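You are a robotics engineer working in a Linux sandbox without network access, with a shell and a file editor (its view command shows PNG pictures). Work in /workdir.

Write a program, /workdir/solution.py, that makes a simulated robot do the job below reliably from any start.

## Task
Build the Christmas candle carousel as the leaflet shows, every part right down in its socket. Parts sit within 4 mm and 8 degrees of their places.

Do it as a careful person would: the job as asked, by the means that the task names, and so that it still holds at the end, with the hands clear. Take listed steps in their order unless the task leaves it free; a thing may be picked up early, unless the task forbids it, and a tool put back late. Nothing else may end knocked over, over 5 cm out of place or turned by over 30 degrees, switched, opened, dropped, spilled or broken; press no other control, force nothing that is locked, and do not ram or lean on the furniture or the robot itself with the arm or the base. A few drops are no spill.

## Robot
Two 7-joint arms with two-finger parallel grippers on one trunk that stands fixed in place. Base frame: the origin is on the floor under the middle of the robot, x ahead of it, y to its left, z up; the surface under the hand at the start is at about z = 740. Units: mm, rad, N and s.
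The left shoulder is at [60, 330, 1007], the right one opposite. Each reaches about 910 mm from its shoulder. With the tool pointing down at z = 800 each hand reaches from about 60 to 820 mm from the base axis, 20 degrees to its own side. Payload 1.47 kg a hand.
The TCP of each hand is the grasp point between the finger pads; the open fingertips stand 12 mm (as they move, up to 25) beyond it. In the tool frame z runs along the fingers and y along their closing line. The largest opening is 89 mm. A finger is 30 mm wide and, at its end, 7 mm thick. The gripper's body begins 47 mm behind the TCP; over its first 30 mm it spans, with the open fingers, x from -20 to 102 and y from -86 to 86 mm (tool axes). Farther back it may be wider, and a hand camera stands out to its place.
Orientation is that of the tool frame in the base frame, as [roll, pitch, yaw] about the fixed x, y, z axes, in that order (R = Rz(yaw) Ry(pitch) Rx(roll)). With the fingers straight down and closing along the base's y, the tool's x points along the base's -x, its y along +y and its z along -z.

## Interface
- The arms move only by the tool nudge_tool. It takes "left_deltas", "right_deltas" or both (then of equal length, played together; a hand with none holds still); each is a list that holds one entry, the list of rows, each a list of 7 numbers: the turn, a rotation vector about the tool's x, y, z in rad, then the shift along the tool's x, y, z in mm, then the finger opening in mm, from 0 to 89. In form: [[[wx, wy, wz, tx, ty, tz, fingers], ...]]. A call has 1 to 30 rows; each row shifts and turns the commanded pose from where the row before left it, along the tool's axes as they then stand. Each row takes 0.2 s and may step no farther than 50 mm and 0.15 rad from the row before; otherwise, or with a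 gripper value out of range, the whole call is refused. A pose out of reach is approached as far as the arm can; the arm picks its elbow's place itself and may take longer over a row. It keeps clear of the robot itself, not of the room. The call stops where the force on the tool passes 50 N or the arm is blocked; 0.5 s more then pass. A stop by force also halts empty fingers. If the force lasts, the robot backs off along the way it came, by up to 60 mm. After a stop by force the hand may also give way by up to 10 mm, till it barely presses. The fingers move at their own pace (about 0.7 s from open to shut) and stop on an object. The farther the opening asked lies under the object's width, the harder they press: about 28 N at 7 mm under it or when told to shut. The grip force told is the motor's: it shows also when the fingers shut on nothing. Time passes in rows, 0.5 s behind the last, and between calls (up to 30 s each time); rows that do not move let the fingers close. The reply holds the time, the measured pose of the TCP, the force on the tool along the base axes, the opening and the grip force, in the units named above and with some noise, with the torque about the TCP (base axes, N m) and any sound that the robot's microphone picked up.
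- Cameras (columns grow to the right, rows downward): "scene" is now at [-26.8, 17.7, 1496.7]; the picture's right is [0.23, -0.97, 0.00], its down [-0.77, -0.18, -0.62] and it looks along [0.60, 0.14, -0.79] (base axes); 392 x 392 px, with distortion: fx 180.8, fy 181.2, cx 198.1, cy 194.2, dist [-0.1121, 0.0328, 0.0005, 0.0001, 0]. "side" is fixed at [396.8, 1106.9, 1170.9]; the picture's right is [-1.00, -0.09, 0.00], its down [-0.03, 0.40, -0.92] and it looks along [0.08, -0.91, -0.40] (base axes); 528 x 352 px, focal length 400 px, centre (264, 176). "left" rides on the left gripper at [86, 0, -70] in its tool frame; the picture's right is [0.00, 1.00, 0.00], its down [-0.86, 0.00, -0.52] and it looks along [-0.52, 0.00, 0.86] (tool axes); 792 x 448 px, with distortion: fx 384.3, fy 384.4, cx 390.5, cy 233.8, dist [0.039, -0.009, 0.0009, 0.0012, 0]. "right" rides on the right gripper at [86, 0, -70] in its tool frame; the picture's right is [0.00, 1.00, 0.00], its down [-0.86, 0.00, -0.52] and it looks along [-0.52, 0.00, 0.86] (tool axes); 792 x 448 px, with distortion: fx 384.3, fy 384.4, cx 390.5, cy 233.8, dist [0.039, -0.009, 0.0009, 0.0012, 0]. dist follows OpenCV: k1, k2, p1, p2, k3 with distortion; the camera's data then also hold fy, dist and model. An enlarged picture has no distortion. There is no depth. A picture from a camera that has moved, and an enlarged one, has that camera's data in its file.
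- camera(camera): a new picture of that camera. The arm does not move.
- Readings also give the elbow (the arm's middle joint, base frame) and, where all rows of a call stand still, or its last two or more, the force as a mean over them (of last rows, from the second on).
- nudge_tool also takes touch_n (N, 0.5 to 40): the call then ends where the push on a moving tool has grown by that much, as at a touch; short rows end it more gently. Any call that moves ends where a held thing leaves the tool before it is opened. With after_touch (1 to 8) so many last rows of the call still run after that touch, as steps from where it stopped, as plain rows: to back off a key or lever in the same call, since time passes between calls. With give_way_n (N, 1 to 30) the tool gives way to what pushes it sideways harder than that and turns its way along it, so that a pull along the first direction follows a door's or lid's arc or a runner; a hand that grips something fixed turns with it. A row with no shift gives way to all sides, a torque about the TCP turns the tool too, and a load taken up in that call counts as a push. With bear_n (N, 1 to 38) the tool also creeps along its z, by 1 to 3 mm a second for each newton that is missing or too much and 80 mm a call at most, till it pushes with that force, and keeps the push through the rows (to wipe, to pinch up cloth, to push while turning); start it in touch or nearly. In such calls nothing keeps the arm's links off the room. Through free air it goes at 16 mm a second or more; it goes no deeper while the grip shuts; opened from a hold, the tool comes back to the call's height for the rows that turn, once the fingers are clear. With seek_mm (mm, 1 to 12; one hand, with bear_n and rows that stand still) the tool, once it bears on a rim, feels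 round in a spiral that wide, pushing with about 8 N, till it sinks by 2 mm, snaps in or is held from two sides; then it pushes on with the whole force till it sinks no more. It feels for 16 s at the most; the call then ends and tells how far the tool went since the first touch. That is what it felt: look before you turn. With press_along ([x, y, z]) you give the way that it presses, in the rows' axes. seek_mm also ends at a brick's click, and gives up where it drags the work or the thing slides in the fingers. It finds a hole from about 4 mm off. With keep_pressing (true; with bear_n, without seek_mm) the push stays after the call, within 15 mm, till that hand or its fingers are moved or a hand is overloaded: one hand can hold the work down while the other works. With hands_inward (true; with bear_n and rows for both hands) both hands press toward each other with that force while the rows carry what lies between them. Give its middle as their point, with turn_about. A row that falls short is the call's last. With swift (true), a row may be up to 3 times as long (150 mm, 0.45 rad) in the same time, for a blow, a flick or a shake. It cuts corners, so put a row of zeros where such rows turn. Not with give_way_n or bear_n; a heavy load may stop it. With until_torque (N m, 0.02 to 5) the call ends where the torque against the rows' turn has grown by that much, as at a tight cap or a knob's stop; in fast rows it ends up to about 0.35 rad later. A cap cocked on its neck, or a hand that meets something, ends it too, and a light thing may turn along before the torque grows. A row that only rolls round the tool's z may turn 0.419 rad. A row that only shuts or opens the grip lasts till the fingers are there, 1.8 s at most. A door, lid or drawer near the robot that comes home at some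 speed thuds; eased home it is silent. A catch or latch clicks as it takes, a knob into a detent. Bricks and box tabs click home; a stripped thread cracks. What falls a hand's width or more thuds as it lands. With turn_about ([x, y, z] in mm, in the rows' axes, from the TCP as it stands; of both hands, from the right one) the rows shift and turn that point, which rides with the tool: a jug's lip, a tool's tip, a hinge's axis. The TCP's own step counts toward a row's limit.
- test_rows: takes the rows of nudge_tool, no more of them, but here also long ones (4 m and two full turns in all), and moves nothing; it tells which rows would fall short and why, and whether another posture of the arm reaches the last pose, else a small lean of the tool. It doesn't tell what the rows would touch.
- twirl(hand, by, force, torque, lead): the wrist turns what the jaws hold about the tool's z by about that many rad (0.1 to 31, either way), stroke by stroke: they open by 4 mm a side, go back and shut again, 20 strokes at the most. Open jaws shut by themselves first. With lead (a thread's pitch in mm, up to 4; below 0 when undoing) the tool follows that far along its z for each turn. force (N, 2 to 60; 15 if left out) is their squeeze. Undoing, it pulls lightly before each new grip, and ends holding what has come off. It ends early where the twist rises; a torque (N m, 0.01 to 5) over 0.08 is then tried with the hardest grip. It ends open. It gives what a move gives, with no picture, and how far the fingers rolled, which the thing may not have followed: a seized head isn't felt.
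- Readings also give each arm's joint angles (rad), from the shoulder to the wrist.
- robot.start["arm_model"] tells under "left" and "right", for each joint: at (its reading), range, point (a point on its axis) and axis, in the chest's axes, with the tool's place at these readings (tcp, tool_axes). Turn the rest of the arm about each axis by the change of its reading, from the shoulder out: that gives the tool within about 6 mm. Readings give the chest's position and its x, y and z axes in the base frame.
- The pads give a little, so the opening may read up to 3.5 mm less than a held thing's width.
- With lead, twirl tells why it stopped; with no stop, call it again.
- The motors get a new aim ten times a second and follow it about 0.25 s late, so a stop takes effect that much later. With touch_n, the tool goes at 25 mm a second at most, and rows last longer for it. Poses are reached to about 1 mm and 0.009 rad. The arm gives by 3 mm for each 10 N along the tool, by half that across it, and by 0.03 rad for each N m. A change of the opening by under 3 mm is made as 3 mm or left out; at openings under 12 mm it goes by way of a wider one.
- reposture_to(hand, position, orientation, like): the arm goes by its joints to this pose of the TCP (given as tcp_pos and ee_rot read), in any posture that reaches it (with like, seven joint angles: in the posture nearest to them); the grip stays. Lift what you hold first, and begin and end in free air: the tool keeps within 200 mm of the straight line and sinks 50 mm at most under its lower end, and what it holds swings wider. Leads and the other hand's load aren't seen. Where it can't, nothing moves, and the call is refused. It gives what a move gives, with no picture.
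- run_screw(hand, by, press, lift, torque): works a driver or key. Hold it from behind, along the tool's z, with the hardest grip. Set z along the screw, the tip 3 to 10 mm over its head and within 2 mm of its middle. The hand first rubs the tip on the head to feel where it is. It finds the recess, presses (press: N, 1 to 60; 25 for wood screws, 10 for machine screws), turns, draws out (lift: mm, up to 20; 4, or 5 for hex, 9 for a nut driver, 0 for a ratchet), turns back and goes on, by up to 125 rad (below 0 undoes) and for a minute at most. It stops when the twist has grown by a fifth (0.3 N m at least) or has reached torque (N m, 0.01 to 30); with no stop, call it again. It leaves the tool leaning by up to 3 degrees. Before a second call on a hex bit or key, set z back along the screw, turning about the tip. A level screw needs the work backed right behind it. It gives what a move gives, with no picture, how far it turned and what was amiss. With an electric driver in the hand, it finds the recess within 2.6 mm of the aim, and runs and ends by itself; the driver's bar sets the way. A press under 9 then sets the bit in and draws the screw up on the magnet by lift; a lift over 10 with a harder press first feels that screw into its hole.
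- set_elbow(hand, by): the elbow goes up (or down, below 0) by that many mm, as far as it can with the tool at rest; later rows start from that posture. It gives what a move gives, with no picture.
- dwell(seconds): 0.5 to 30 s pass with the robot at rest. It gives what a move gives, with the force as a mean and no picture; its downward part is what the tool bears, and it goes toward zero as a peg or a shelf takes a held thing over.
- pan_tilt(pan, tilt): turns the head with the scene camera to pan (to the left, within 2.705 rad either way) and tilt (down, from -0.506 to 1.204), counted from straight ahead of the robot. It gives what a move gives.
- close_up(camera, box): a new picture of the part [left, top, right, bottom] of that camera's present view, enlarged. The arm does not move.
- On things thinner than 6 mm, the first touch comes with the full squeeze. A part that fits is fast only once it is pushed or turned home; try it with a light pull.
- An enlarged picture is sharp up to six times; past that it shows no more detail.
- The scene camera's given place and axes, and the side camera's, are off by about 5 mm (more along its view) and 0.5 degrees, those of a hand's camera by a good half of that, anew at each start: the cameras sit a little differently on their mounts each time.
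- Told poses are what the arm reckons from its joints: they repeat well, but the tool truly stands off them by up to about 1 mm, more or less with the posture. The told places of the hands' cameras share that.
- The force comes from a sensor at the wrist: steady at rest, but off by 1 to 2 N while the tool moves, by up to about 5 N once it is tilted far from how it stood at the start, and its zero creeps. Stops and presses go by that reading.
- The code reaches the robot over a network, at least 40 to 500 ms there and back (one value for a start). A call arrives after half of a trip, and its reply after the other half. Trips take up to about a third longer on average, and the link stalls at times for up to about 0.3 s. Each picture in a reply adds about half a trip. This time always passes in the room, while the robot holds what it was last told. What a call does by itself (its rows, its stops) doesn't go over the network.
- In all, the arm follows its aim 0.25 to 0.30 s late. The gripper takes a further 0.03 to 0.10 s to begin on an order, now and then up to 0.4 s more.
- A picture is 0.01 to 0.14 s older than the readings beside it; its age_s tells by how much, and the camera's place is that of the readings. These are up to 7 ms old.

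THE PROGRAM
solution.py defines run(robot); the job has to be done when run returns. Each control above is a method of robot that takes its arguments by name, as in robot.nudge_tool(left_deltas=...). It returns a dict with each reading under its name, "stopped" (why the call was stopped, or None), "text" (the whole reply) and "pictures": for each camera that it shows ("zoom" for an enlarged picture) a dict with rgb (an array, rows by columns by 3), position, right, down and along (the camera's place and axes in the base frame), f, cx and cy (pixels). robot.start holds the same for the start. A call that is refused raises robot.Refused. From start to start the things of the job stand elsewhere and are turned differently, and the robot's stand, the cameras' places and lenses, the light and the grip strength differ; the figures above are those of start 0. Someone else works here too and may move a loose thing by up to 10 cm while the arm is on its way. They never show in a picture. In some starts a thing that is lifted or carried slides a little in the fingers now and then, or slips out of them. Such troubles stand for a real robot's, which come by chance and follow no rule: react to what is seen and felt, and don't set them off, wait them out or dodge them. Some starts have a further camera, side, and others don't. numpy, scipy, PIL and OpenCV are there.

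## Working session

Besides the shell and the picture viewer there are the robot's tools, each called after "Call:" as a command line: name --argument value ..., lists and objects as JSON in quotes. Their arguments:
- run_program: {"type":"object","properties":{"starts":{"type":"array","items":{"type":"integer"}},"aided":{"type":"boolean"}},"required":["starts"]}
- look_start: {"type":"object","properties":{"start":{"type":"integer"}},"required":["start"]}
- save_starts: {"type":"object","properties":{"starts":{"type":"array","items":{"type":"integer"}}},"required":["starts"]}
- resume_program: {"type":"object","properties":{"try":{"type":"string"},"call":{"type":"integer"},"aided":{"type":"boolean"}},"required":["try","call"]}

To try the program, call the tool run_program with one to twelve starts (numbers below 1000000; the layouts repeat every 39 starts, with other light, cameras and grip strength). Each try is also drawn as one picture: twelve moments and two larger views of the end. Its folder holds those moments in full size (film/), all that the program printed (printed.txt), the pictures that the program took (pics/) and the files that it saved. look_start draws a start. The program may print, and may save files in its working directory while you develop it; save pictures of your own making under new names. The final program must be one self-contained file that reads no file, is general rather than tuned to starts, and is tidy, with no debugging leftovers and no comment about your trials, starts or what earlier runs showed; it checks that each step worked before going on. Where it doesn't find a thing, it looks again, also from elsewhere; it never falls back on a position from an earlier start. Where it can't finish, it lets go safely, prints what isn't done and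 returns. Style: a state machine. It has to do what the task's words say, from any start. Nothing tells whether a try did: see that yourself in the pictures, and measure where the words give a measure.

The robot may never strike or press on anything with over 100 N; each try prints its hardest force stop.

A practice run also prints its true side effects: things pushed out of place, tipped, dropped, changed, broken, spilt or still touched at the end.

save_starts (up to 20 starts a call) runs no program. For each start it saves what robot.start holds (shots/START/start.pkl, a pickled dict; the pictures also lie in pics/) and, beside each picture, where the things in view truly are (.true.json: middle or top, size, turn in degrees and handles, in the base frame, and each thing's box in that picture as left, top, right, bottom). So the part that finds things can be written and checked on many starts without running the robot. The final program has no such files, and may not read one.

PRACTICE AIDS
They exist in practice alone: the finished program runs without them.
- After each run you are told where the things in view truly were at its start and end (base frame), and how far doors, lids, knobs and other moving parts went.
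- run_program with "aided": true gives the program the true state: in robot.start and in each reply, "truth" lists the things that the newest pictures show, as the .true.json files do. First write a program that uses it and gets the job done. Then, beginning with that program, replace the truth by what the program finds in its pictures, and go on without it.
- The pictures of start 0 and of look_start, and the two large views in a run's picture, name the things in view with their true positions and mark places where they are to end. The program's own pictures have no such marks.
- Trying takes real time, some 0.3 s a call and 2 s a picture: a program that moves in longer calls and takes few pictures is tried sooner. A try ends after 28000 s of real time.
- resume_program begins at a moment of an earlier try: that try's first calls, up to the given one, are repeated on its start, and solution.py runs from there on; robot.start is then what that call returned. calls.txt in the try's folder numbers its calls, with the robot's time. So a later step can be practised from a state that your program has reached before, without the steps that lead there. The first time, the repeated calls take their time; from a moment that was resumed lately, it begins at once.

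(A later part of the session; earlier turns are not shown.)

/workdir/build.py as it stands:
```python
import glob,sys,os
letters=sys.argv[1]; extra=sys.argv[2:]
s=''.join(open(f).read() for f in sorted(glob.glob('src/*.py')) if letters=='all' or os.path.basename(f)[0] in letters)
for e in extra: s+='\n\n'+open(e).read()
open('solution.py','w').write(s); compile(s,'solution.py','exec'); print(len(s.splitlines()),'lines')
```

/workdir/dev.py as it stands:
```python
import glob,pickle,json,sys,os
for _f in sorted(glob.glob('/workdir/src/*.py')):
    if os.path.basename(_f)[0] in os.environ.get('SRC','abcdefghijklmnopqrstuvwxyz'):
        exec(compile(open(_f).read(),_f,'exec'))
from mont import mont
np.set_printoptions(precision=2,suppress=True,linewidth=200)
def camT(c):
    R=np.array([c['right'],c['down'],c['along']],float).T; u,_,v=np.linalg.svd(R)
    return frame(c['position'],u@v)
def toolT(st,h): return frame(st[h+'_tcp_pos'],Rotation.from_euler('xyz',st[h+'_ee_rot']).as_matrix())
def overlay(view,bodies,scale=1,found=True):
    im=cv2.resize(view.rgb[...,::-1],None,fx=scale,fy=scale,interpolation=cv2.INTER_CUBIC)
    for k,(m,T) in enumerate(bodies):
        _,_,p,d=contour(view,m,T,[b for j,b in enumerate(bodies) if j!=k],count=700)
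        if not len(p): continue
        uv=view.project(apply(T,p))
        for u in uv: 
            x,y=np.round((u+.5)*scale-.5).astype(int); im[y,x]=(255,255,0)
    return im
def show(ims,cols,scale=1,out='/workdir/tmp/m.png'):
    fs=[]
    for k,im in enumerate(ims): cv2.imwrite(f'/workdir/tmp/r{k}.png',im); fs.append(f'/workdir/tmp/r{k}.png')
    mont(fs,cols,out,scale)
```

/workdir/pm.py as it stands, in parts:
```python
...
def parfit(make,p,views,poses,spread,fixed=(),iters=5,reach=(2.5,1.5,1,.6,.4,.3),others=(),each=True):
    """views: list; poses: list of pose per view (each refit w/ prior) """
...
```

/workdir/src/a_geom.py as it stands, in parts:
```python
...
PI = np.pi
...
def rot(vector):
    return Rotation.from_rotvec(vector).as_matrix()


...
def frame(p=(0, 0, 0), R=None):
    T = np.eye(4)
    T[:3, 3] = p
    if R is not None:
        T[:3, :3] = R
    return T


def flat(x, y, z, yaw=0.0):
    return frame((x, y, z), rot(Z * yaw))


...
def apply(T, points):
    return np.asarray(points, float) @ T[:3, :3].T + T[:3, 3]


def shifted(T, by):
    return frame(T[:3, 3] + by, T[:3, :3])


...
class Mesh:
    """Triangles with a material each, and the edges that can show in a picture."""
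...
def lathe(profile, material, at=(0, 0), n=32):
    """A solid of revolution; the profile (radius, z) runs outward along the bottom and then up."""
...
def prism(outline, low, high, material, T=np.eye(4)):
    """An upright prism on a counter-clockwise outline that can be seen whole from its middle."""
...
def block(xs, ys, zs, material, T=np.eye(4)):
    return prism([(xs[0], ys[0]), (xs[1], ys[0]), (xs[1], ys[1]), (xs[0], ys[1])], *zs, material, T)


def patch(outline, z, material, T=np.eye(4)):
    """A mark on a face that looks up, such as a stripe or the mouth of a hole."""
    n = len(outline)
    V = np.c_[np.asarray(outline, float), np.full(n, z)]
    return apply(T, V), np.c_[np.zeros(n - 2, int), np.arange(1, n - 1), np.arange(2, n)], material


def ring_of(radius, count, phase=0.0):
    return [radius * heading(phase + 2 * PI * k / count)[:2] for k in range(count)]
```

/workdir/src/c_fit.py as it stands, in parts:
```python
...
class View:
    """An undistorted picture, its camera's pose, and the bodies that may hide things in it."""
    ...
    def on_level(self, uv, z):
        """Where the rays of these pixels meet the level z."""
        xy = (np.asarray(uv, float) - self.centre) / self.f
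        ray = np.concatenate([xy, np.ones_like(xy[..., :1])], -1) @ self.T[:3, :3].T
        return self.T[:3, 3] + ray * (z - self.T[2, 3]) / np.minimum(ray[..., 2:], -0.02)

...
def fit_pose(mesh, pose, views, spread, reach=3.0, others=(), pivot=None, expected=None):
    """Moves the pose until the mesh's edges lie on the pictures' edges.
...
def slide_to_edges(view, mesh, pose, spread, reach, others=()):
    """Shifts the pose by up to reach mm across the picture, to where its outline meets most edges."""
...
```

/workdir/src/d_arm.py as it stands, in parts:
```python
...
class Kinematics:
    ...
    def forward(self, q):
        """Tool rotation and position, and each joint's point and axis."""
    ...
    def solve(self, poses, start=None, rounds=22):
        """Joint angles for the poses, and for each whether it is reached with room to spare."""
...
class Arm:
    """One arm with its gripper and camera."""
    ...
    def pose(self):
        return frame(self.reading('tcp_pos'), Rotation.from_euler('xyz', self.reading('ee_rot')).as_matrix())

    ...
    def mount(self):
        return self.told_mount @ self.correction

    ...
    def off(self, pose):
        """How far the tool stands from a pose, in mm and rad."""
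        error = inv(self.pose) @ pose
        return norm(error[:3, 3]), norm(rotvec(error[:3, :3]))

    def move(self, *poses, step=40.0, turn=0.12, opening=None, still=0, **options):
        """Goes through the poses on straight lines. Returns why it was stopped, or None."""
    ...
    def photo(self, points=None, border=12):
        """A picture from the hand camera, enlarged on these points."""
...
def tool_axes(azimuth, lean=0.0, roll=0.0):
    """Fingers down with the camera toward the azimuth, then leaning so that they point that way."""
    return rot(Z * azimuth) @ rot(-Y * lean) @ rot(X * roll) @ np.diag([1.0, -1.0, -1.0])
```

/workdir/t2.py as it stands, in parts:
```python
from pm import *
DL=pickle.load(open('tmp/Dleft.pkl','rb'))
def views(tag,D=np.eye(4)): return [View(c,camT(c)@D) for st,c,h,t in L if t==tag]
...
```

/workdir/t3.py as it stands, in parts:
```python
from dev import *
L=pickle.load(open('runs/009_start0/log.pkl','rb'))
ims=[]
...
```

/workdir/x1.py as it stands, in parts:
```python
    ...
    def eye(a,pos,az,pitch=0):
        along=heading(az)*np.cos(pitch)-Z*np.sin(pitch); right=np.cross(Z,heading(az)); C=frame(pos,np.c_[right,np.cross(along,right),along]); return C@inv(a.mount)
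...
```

View /workdir/tmp/m.png

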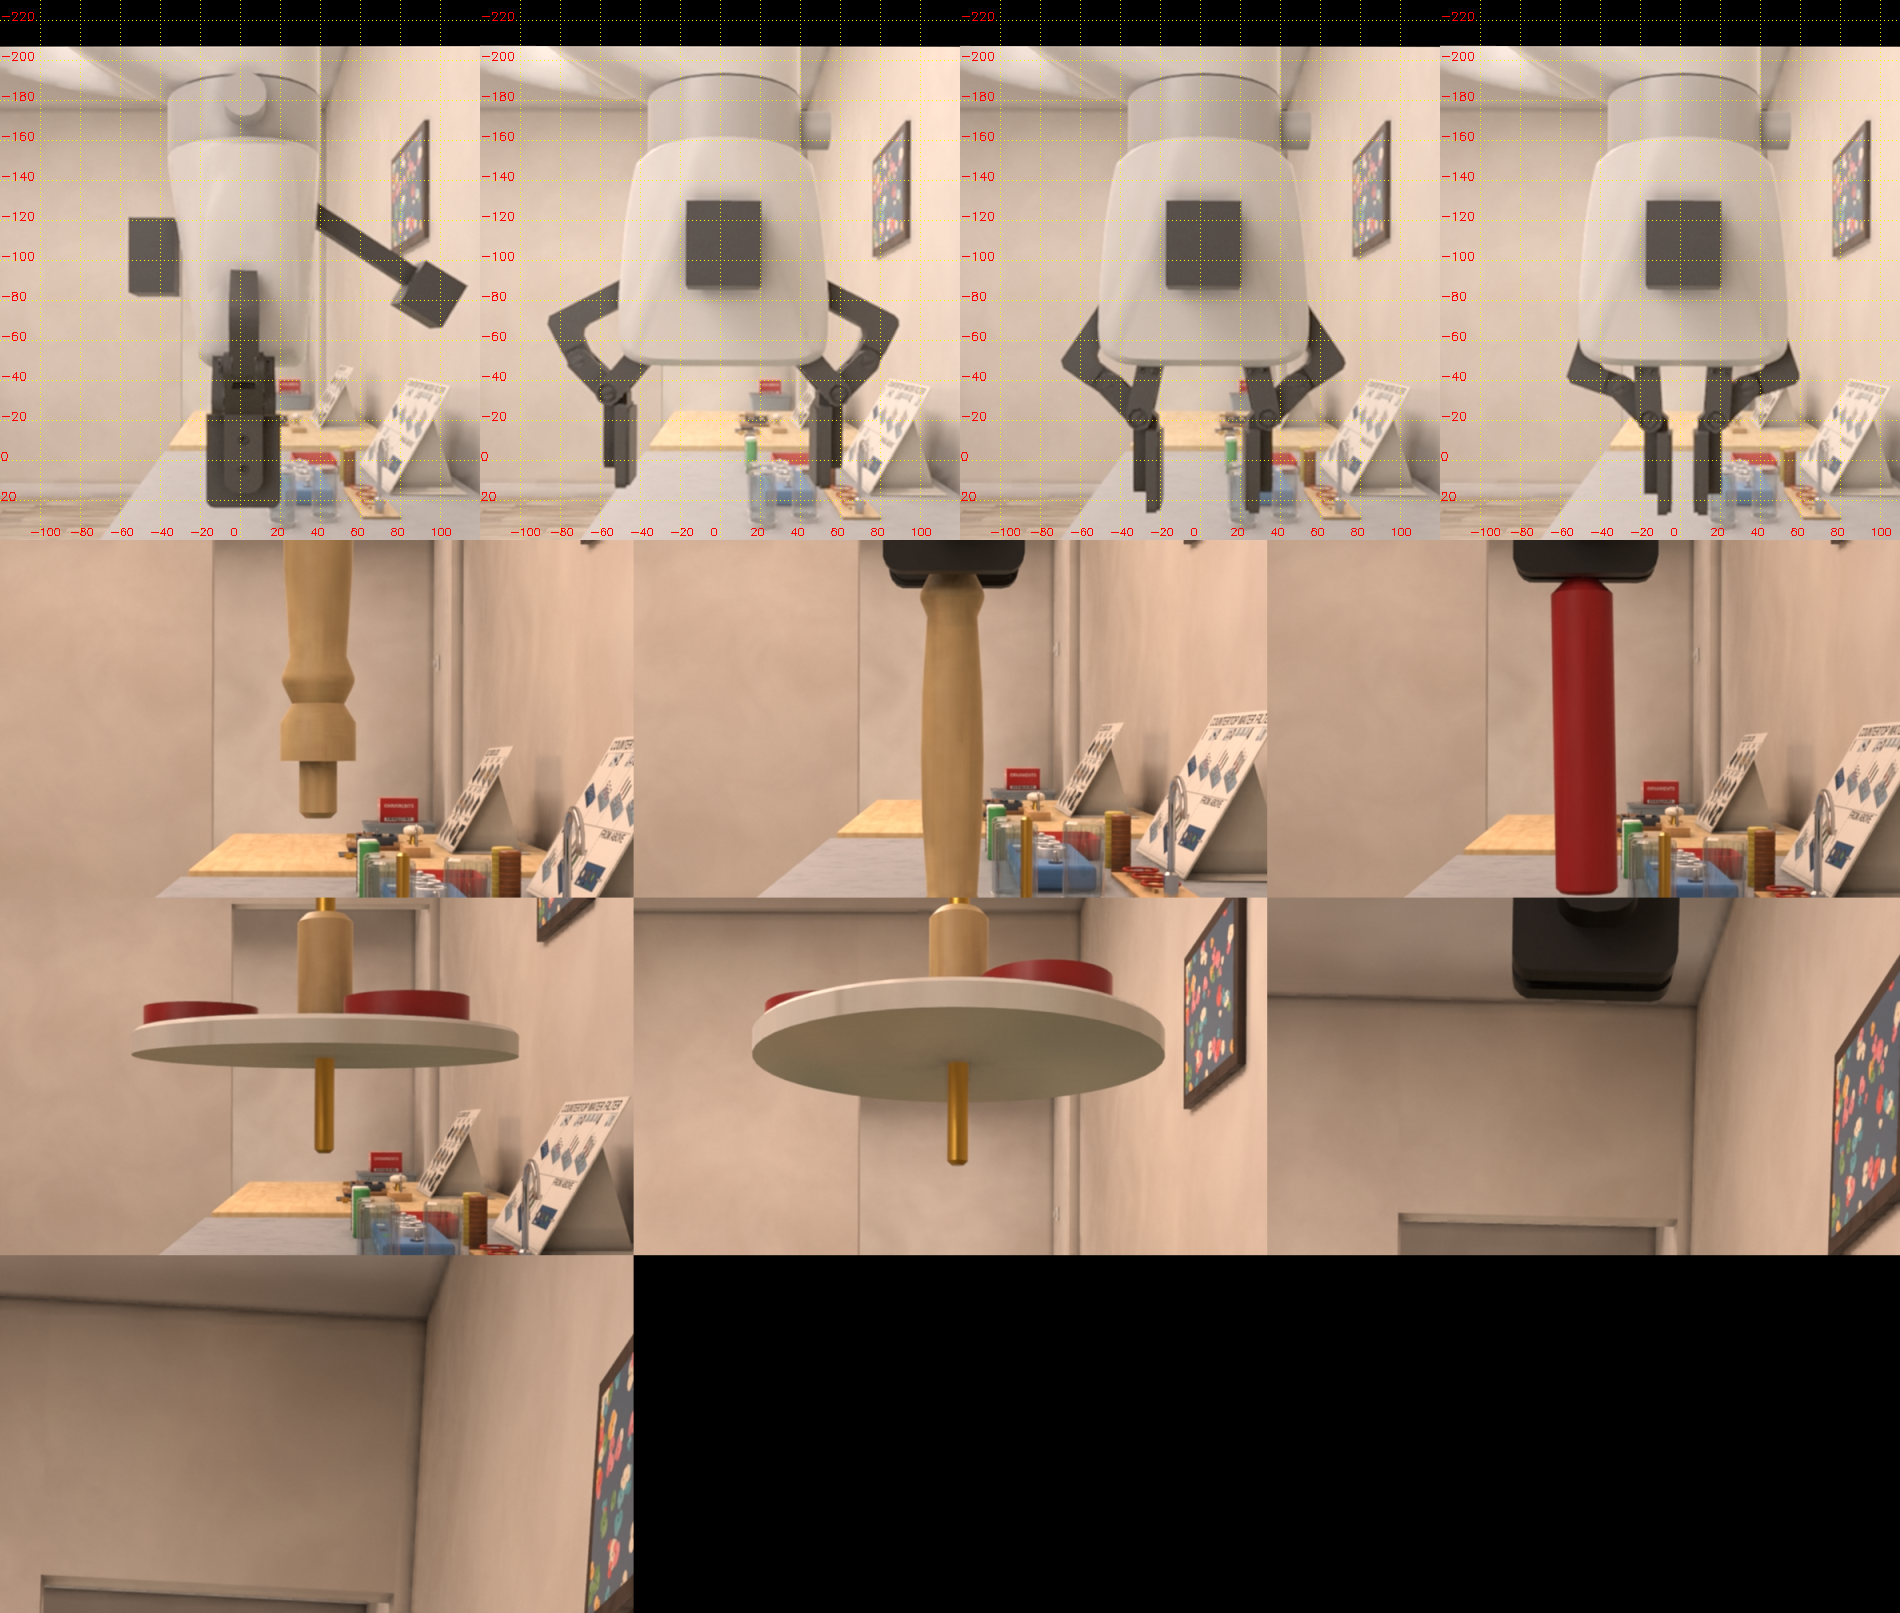

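```bash
cd /workdir
cat > t4.py <<'EOF'
from pm import *
DL=pickle.load(open('tmp/Dleft.pkl','rb'))
def views(tag,D=np.eye(4)): return [View(c,camT(c)@D) for st,c,h,t in L if t==tag]
L9=pickle.load(open('runs/009_start0/log.pkl','rb'))
V9=[View(dict(rgb=rgb,f=f,cx=c[0]+.5,cy=c[1]+.5),T) for rgb,f,c,T,P,g,tag in L9]
def post(p):
    h=[(0,0),(p['a']-p['c'],0),(p['a'],p['c']),(p['a'],p['z1']),(8,p['z1']),(8,p['z2']),(p['r3'],p['z3']),(p['r4'],p['z4']),(p['r5'],p['z5']),(p['r6'],50),(p['r7'],67)]
    return Mesh(lathe(h+[(r,134-z) for r,z in h[-2::-1]],3,n=32))
p=dict(a=4,c=1,z1=12,z2=20.5,r3=5.6,z3=24.5,r4=7.7,z4=29,r5=5.9,z5=34.3,r6=6.8,r7=7.2); m=post(p); sp=[.01]*3+[3]*3
V=[V9[4],V9[5]]; ps=[shifted(frame(L9[k][4][:3,3]),-Z*134) for k in (4,5)]
V+=views('post',DL)[1:]; ps+=[flat(654.3,509,747)]
ps=[fit_pose(m,slide_to_edges(v,m,T,sp,6),[v],sp,reach=1.5).pose for v,T in zip(V,ps)]
p,ps=parfit(post,p,V,ps,sp,reach=(1,.7,.5,.3,.3)); ims=[overlay(V[0],[(post(p),ps[0])]),overlay(V[2],[(post(p),ps[2])])]
def candle(p): return Mesh(lathe([(0,0),(p['r']-p['c'],0),(p['r'],p['c']),(p['r'],p['z1']),(p['r2'],p['z2']),(0,p['z2'])],2),lathe([(.6,p['z2']),(.6,77),(0,77)],5,n=8))
p=dict(r=7,c=.8,z1=66.5,r2=3,z2=70); m=candle(p); V=views('candle',DL); ps=[flat(608,496,745)]*2
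ps=[fit_pose(m,slide_to_edges(v,m,T,sp,3),[v],[.01]*3+[2,2,.2],reach=1.5).pose for v,T in zip(V,ps)]
p,ps=parfit(candle,p,V,ps,[.01]*3+[2,2,.2],reach=(1,.7,.5,.3,.3))
def tree(p): return Mesh(lathe([(0,0),(p['f'],0),(p['f'],p['z0']),(p['f0'],p['z1'])],3),lathe([(p['f0'],p['z1']),(p['r1'],p['z2']),(p['r1'],p['z3']),(p['r2'],p['z4']),(p['r3'],p['z5']),(p['r3'],p['z6']),(p['r4'],p['z7']),(p['r5'],p['z8']),(p['r5'],p['z9']),(p['r6'],59),(0,59)],6))
p=dict(f=11.3,z0=8,f0=9,z1=10,r1=13.5,z2=13.5,z3=17,r2=9.5,z4=25,r3=11.4,z5=27,z6=31,r4=7.7,z7=39,r5=9,z8=41,z9=44,r6=.8); m=tree(p); V=views('tree'); ps=[flat(379,-52,741)]*2
ps=[fit_pose(m,slide_to_edges(v,m,T,sp,4),[v],[.005]*3+[3]*3,reach=1.5).pose for v,T in zip(V,ps)]
p,ps=parfit(tree,p,V,ps,[.005]*3+[3]*3,reach=(1.5,1,.7,.5,.3,.3)); ims+=[overlay(V[0],[(tree(p),ps[0])])]
def vane(p):
    w=p['pw']; B=frame((0,0,p['bz']),rot(X*p['tw']/50))
    peg=lathe([(0,-p['pl']),((w-p['pc'])*1.207,-p['pl']),(w*1.207,p['pc']-p['pl']),(w*1.207,0)],3,n=4); peg=(apply(flat(0,0,0,PI/4),peg[0]),)+peg[1:]
    half=[(p['x0'],p['y0']),(p['x1'],p['y1']),(p['x2'],p['y2']),(p['x3'],p['y3']),(p['x4'],p['y4']),(p['x5'],p['y5'])]
    return Mesh(peg,block((p['n0'],p['n1']),(-p['nw'],p['nw']),(0,p['nh']),3),prism([(x,-y) for x,y in half]+half[::-1],-p['t'],p['t'],3,B),
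      patch([(p['s0'],-p['sy0']),(p['s1'],-p['sy1']),(p['s1'],p['sy1']),(p['s0'],p['sy0'])],p['t']+.02,2,B))
p=dict(pw=2.9,pl=13,pc=1,n0=-3.5,n1=34,nw=4,nh=12,bz=6,tw=26,t=1,x0=31,y0=11,x1=84,y1=22,x2=91,y2=21,x3=96,y3=17.5,x4=99.5,y4=12,x5=100.5,y5=7,s0=80,s1=87,sy0=18,sy1=18)
V=views('vane'); RV=views('rackvane')
def pick(v,uv,z): return v.on_level(np.array(uv,float),z)
best=[]
for sg in (1,-1):
  p['tw']=26*sg; m=vane(p)
  for roll in (-.5,.5):
    R=rot(Z*np.radians(73))@rot(Y*.2)@rot(X*roll); T=frame(np.array([419,-169,747])-R@np.array([48.5,0,2]),R)
    f=fit_pose(m,slide_to_edges(V[0],m,T,[1]*6,8),V,[.1]*3+[4]*3,reach=5); f=fit_pose(m,f.pose,V,[.1]*3+[4]*3,reach=3); best.append((f.share,sg,f.pose)); print(sg,roll,f.share)
_,sg,T=max(best,key=lambda b:b[0]); p['tw']=26*sg
p,ps=parfit(vane,p,V,[T]*5,[.02]*3+[2]*3,reach=(2.5,2,1.5,1,.7,.5,.3,.3)); m=vane(p)
for T in ps: print(T[:3,3],np.degrees(Rotation.from_matrix(T[:3,:3]).as_euler('xyz')),apply(T,m.V)[:,2].min())
pickle.dump(p,open('tmp/vane.pkl','wb'))
ims+=[overlay(V[k],[(m,ps[k])]) for k in (0,2,4)]
show(ims,3,.85)
EOF
python3 t4.py
```

```text
a=3.97(0.04) c=1.22(0.10) z1=12.04(0.09) z2=19.88(0.21) r3=5.46(0.07) z3=24.20(0.10) r4=7.88(0.08) z4=28.89(0.12) r5=5.90(0.04) z5=34.51(0.22) r6=6.95(0.04) r7=7.36(0.05) | inl 0.89 med 0.24
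r=6.87(0.02) c=0.97(0.49) z1=66.84(0.14) r2=3.96(0.06) z2=69.97(0.13) | inl 0.74 med 0.22
f=11.13(0.05) z0=8.30(0.06) f0=8.80(0.85) z1=10.33(0.52) r1=13.44(0.05) z2=13.19(0.08) z3=17.11(0.22) r2=9.79(0.16) z4=25.46(0.14) r3=11.46(0.05) z5=26.33(0.10) z6=30.33(0.23) r4=8.02(0.10) z7=39.02(0.11) r5=8.96(0.06) z8=41.33(0.34) z9=43.72(0.17) r6=0.74(0.06) | inl 0.88 med 0.16
1 -0.5 0.6527234426722841
1 0.5 0.1684242241639048
-1 -0.5 0.32372881355932204
-1 0.5 0.5322137404580153
pw=3.05(0.02) pl=13.52(0.11) pc=0.11(0.12) n0=-3.65(0.07) n1=33.81(0.13) nw=3.94(0.03) nh=11.64(0.06) bz=5.72(0.05) tw=24.45(0.16) t=0.93(0.02) x0=29.92(0.11) y0=11.07(0.05) x1=84.40(0.36) y1=21.97(0.09) x2=91.43(0.36) y2=21.12(0.15) x3=96.69(0.33) y3=17.26(0.23) x4=99.45(0.31) y4=12.36(0.31) x5=100.15(0.30) y5=7.49(0.56) s0=80.13(0.24) s1=87.09(0.26) sy0=17.01(0.11) sy1=18.03(0.11) | inl 0.91 med 0.15
[ 406.07 -215.29  755.16] [-29.49  10.09  72.74] 741.4033462944368
[ 406.08 -215.16  754.56] [-30.09  10.    72.75] 740.8106236527068
[ 405.84 -215.1   754.51] [-29.53  10.01  72.83] 740.8823277076768
[ 406.16 -214.94  754.82] [-30.02   9.71  72.85] 741.3271535861097
[ 406.49 -215.15  754.78] [-29.86  10.33  72.87] 740.5319727425232
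```

View /workdir/tmp/m.png

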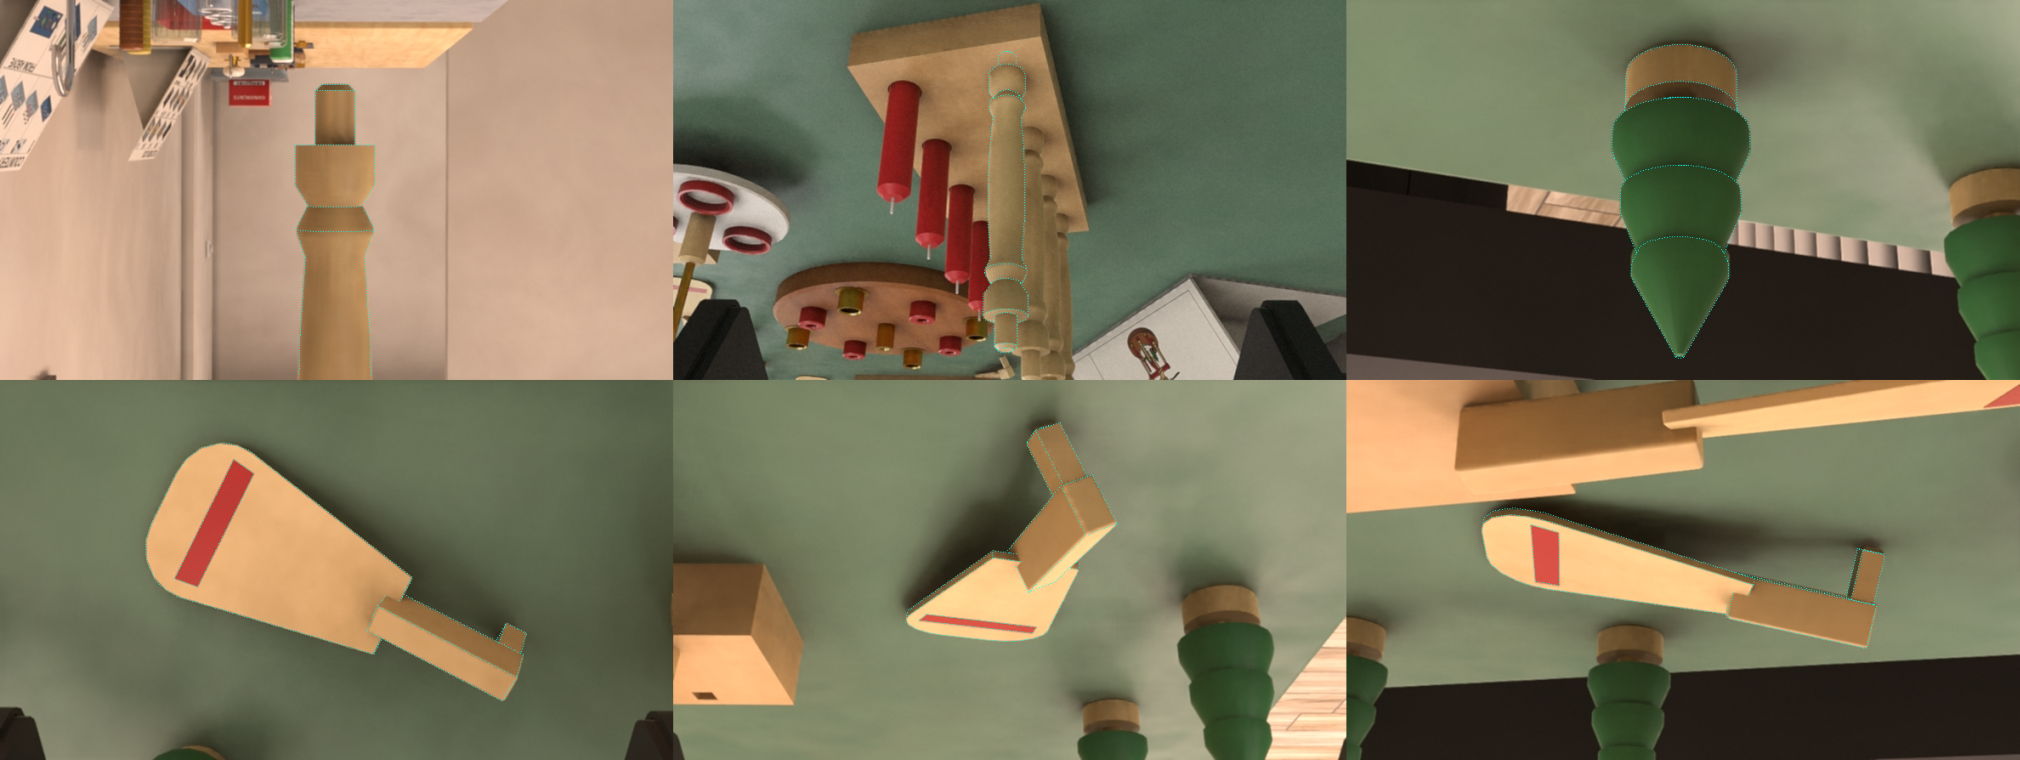

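```bash
cd /workdir
cat > src/b_models.py <<'EOF'


# ---------------------------------------------------------------- the parts (mm, in their own axes)

TABLE, WOOD, RED, BROWN, BRASS, WHITE, FIR, DARK = range(8)

SOCKET_RADIUS, CUP_RADIUS, RING_RADIUS, HOLE_RADIUS = 69.0, 85.0, 31.0, 21.0
BLADE = frame((0, 0, 5.75), rot(X * np.radians(28)))
RACK_POSTS = [(x, 24.0) for x in (-69, -23, 23, 69)]
RACK_CANDLES = [(x, -24.0) for x in (-69, -23, 23, 69)]


def square(x, y, half):
    return [(x - half, y - half), (x + half, y - half), (x + half, y + half), (x - half, y + half)]


def base_mesh():
    socket = [(11, 20), (11, 32.7), (10, 33.7), (4.15, 33.7), (4.15, 21)]
    cup = [(13.5, 20), (13.5, 20.7), (9.9, 20.7), (9.9, 36), (8.25, 36), (7.6, 35), (7.6, 21)]
    return Mesh(lathe([(0, 0), (100, 0), (100, 16.8), (97, 20), (0, 20)], BROWN, n=64),
                lathe([(8, 20), (8, 42), (4.2, 42), (2.6, 40), (2.6, 21)], BRASS, n=24),
                *[lathe(socket, RED, at, n=24) for at in ring_of(SOCKET_RADIUS, 4, PI / 4)],
                *[lathe(cup, BRASS, at, n=24) for at in ring_of(CUP_RADIUS, 4)])


def turntable_mesh():
    ring = [(14.05, 30), (14.05, 36.4), (12.4, 36.4), (12.0, 35.6), (12.0, 30)]
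    return Mesh(lathe([(0, 0), (1.7, 0), (2.4, 0.8), (2.4, 24)], BRASS, n=12),
                lathe([(0, 24), (48, 24), (48, 29.2), (47.2, 30), (0, 30)], WHITE, n=48),
                lathe([(6.9, 30), (6.9, 58.5), (5, 60.7), (0, 60.7)], WOOD, n=24),
                lathe([(2.35, 60.7), (2.35, 184.2), (1.6, 185), (0, 185)], BRASS, n=16),
                *[lathe(ring, RED, at) for at in ring_of(RING_RADIUS, 3)])


def tree_mesh():
    crown = [(8.8, 10.3), (13.45, 13.2), (13.45, 17.1), (9.8, 25.5), (11.45, 26.3), (11.45, 30.3),
             (8, 39), (9, 41.3), (9, 43.7), (0.75, 59), (0, 59)]
    return Mesh(lathe([(0, 0), (11.1, 0), (11.1, 8.3), (8.8, 10.3)], WOOD, n=24), lathe(crown, FIR, n=24))


def post_mesh():
    half = [(0, 0), (2.8, 0), (4, 1.2), (4, 12), (8, 12), (8, 20), (5.5, 24.2), (7.85, 29), (5.9, 34.5),
            (6.95, 50), (7.35, 67)]
    return Mesh(lathe(half + [(r, 134 - z) for r, z in half[-2::-1]], WOOD, n=20))


def cross_mesh():
    def boss(hole, radius, at=(0, 0)):
        return lathe([(hole, 12), (hole, 0), (radius, 0), (radius, 12), (hole, 12)], RED, at, n=24)

    arms = [block((11, 60), (-8, 8), (0.1, 11.9), RED, flat(0, 0, 0, PI / 4 + k * PI / 2)) for k in range(4)]
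    return Mesh(boss(2.8, 15), *arms, *[boss(4.35, 12.5, at) for at in ring_of(SOCKET_RADIUS, 4, PI / 4)])


def candle_mesh():
    return Mesh(lathe([(0, 0), (6, 0), (6.9, 1), (6.9, 66.9), (4, 70), (0, 70)], RED, n=20),
                lathe([(0.6, 70), (0.6, 77), (0, 77)], WHITE, n=6))


def hub_mesh():
    holes = [patch(square(HOLE_RADIUS, 0, 3.12), 20.02, DARK, flat(0, 0, 0, k * PI / 3)) for k in range(6)]
    return Mesh(lathe([(0, 0), (28, 0), (28, 20), (0, 20)], WOOD, n=48), *holes)


def vane_mesh():
    half = [(30, 11.05), (84.4, 22), (91.4, 21.1), (96.7, 17.3), (99.45, 12.4), (100.15, 7.5)]
    return Mesh(block((-3.03, 3.03), (-3.03, 3.03), (-13.5, 0), WOOD),
                block((-3.65, 33.8), (-3.95, 3.95), (0, 11.65), WOOD),
                prism([(x, -y) for x, y in half] + half[::-1], -0.95, 0.95, WOOD, BLADE),
                patch([(80.1, -17), (87.1, -18), (87.1, 18), (80.1, 17)], 0.98, RED, BLADE))


def fingertip(gap):
    """How far the fingertips stand beyond the TCP at this opening."""
    return float(np.sqrt(54.9 ** 2 - (gap / 2 - 9) ** 2)) - 29.9
EOF
cat > x2.py <<'EOF'
import pickle
SURVEY={'left':[(430,470,0,90),(720,450,0,90),(560,480,100,80),(580,170,-90,90),(560,170,0,70)],
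        'right':[(430,-330,0,90),(740,-300,0,90),(560,-380,-100,80),(600,-60,90,90),(560,-60,0,70)]}
def run(robot):
    rd=dict(robot.start); arms={s:Arm(robot,s,rd) for s in ('left','right')}; log=[]
    def go(a,T):
        q,ok=a.kinematics.solve([T]); q0=a.joints; n=int(np.abs(q[0]-q0).max()/0.25)+2
        R,p,_,_=a.kinematics.forward(np.linspace(q0,q[0],n)[1:-1])
        st=a.move(*[frame(pp,RR) for pp,RR in zip(p,R)],T,opening=14,step=48,turn=0.145)
        if st or not ok[0] or a.off(T)[0]>2: print('BAD',a.side,st,ok,a.off(T),a.joints)
        log.append(('q',a.side,q[0],a.joints))
    def park(a): go(a,frame([330,420 if a.side=='left' else -420,1130],tool_axes(0)))
    for a in arms.values():
        a.move(shifted(a.pose,Z*max(0,1080-a.pose[2,3]))); park(a)
    for s,a in arms.items():
        for x,y,az,pitch in SURVEY[s]:
            R=tool_axes(np.radians(az),np.radians(pitch-58.8)); go(a,frame(np.array([x,y,1180])-R@a.mount[:3,3],R))
            v=a.photo(); log.append(('v',s,v.rgb,v.f,v.centre,v.T,a.pose,a.gap))
        park(a)
    pickle.dump(log,open('log.pkl','wb'))
EOF
python3 build.py abcd x2.py
```

```text
616 lines
```

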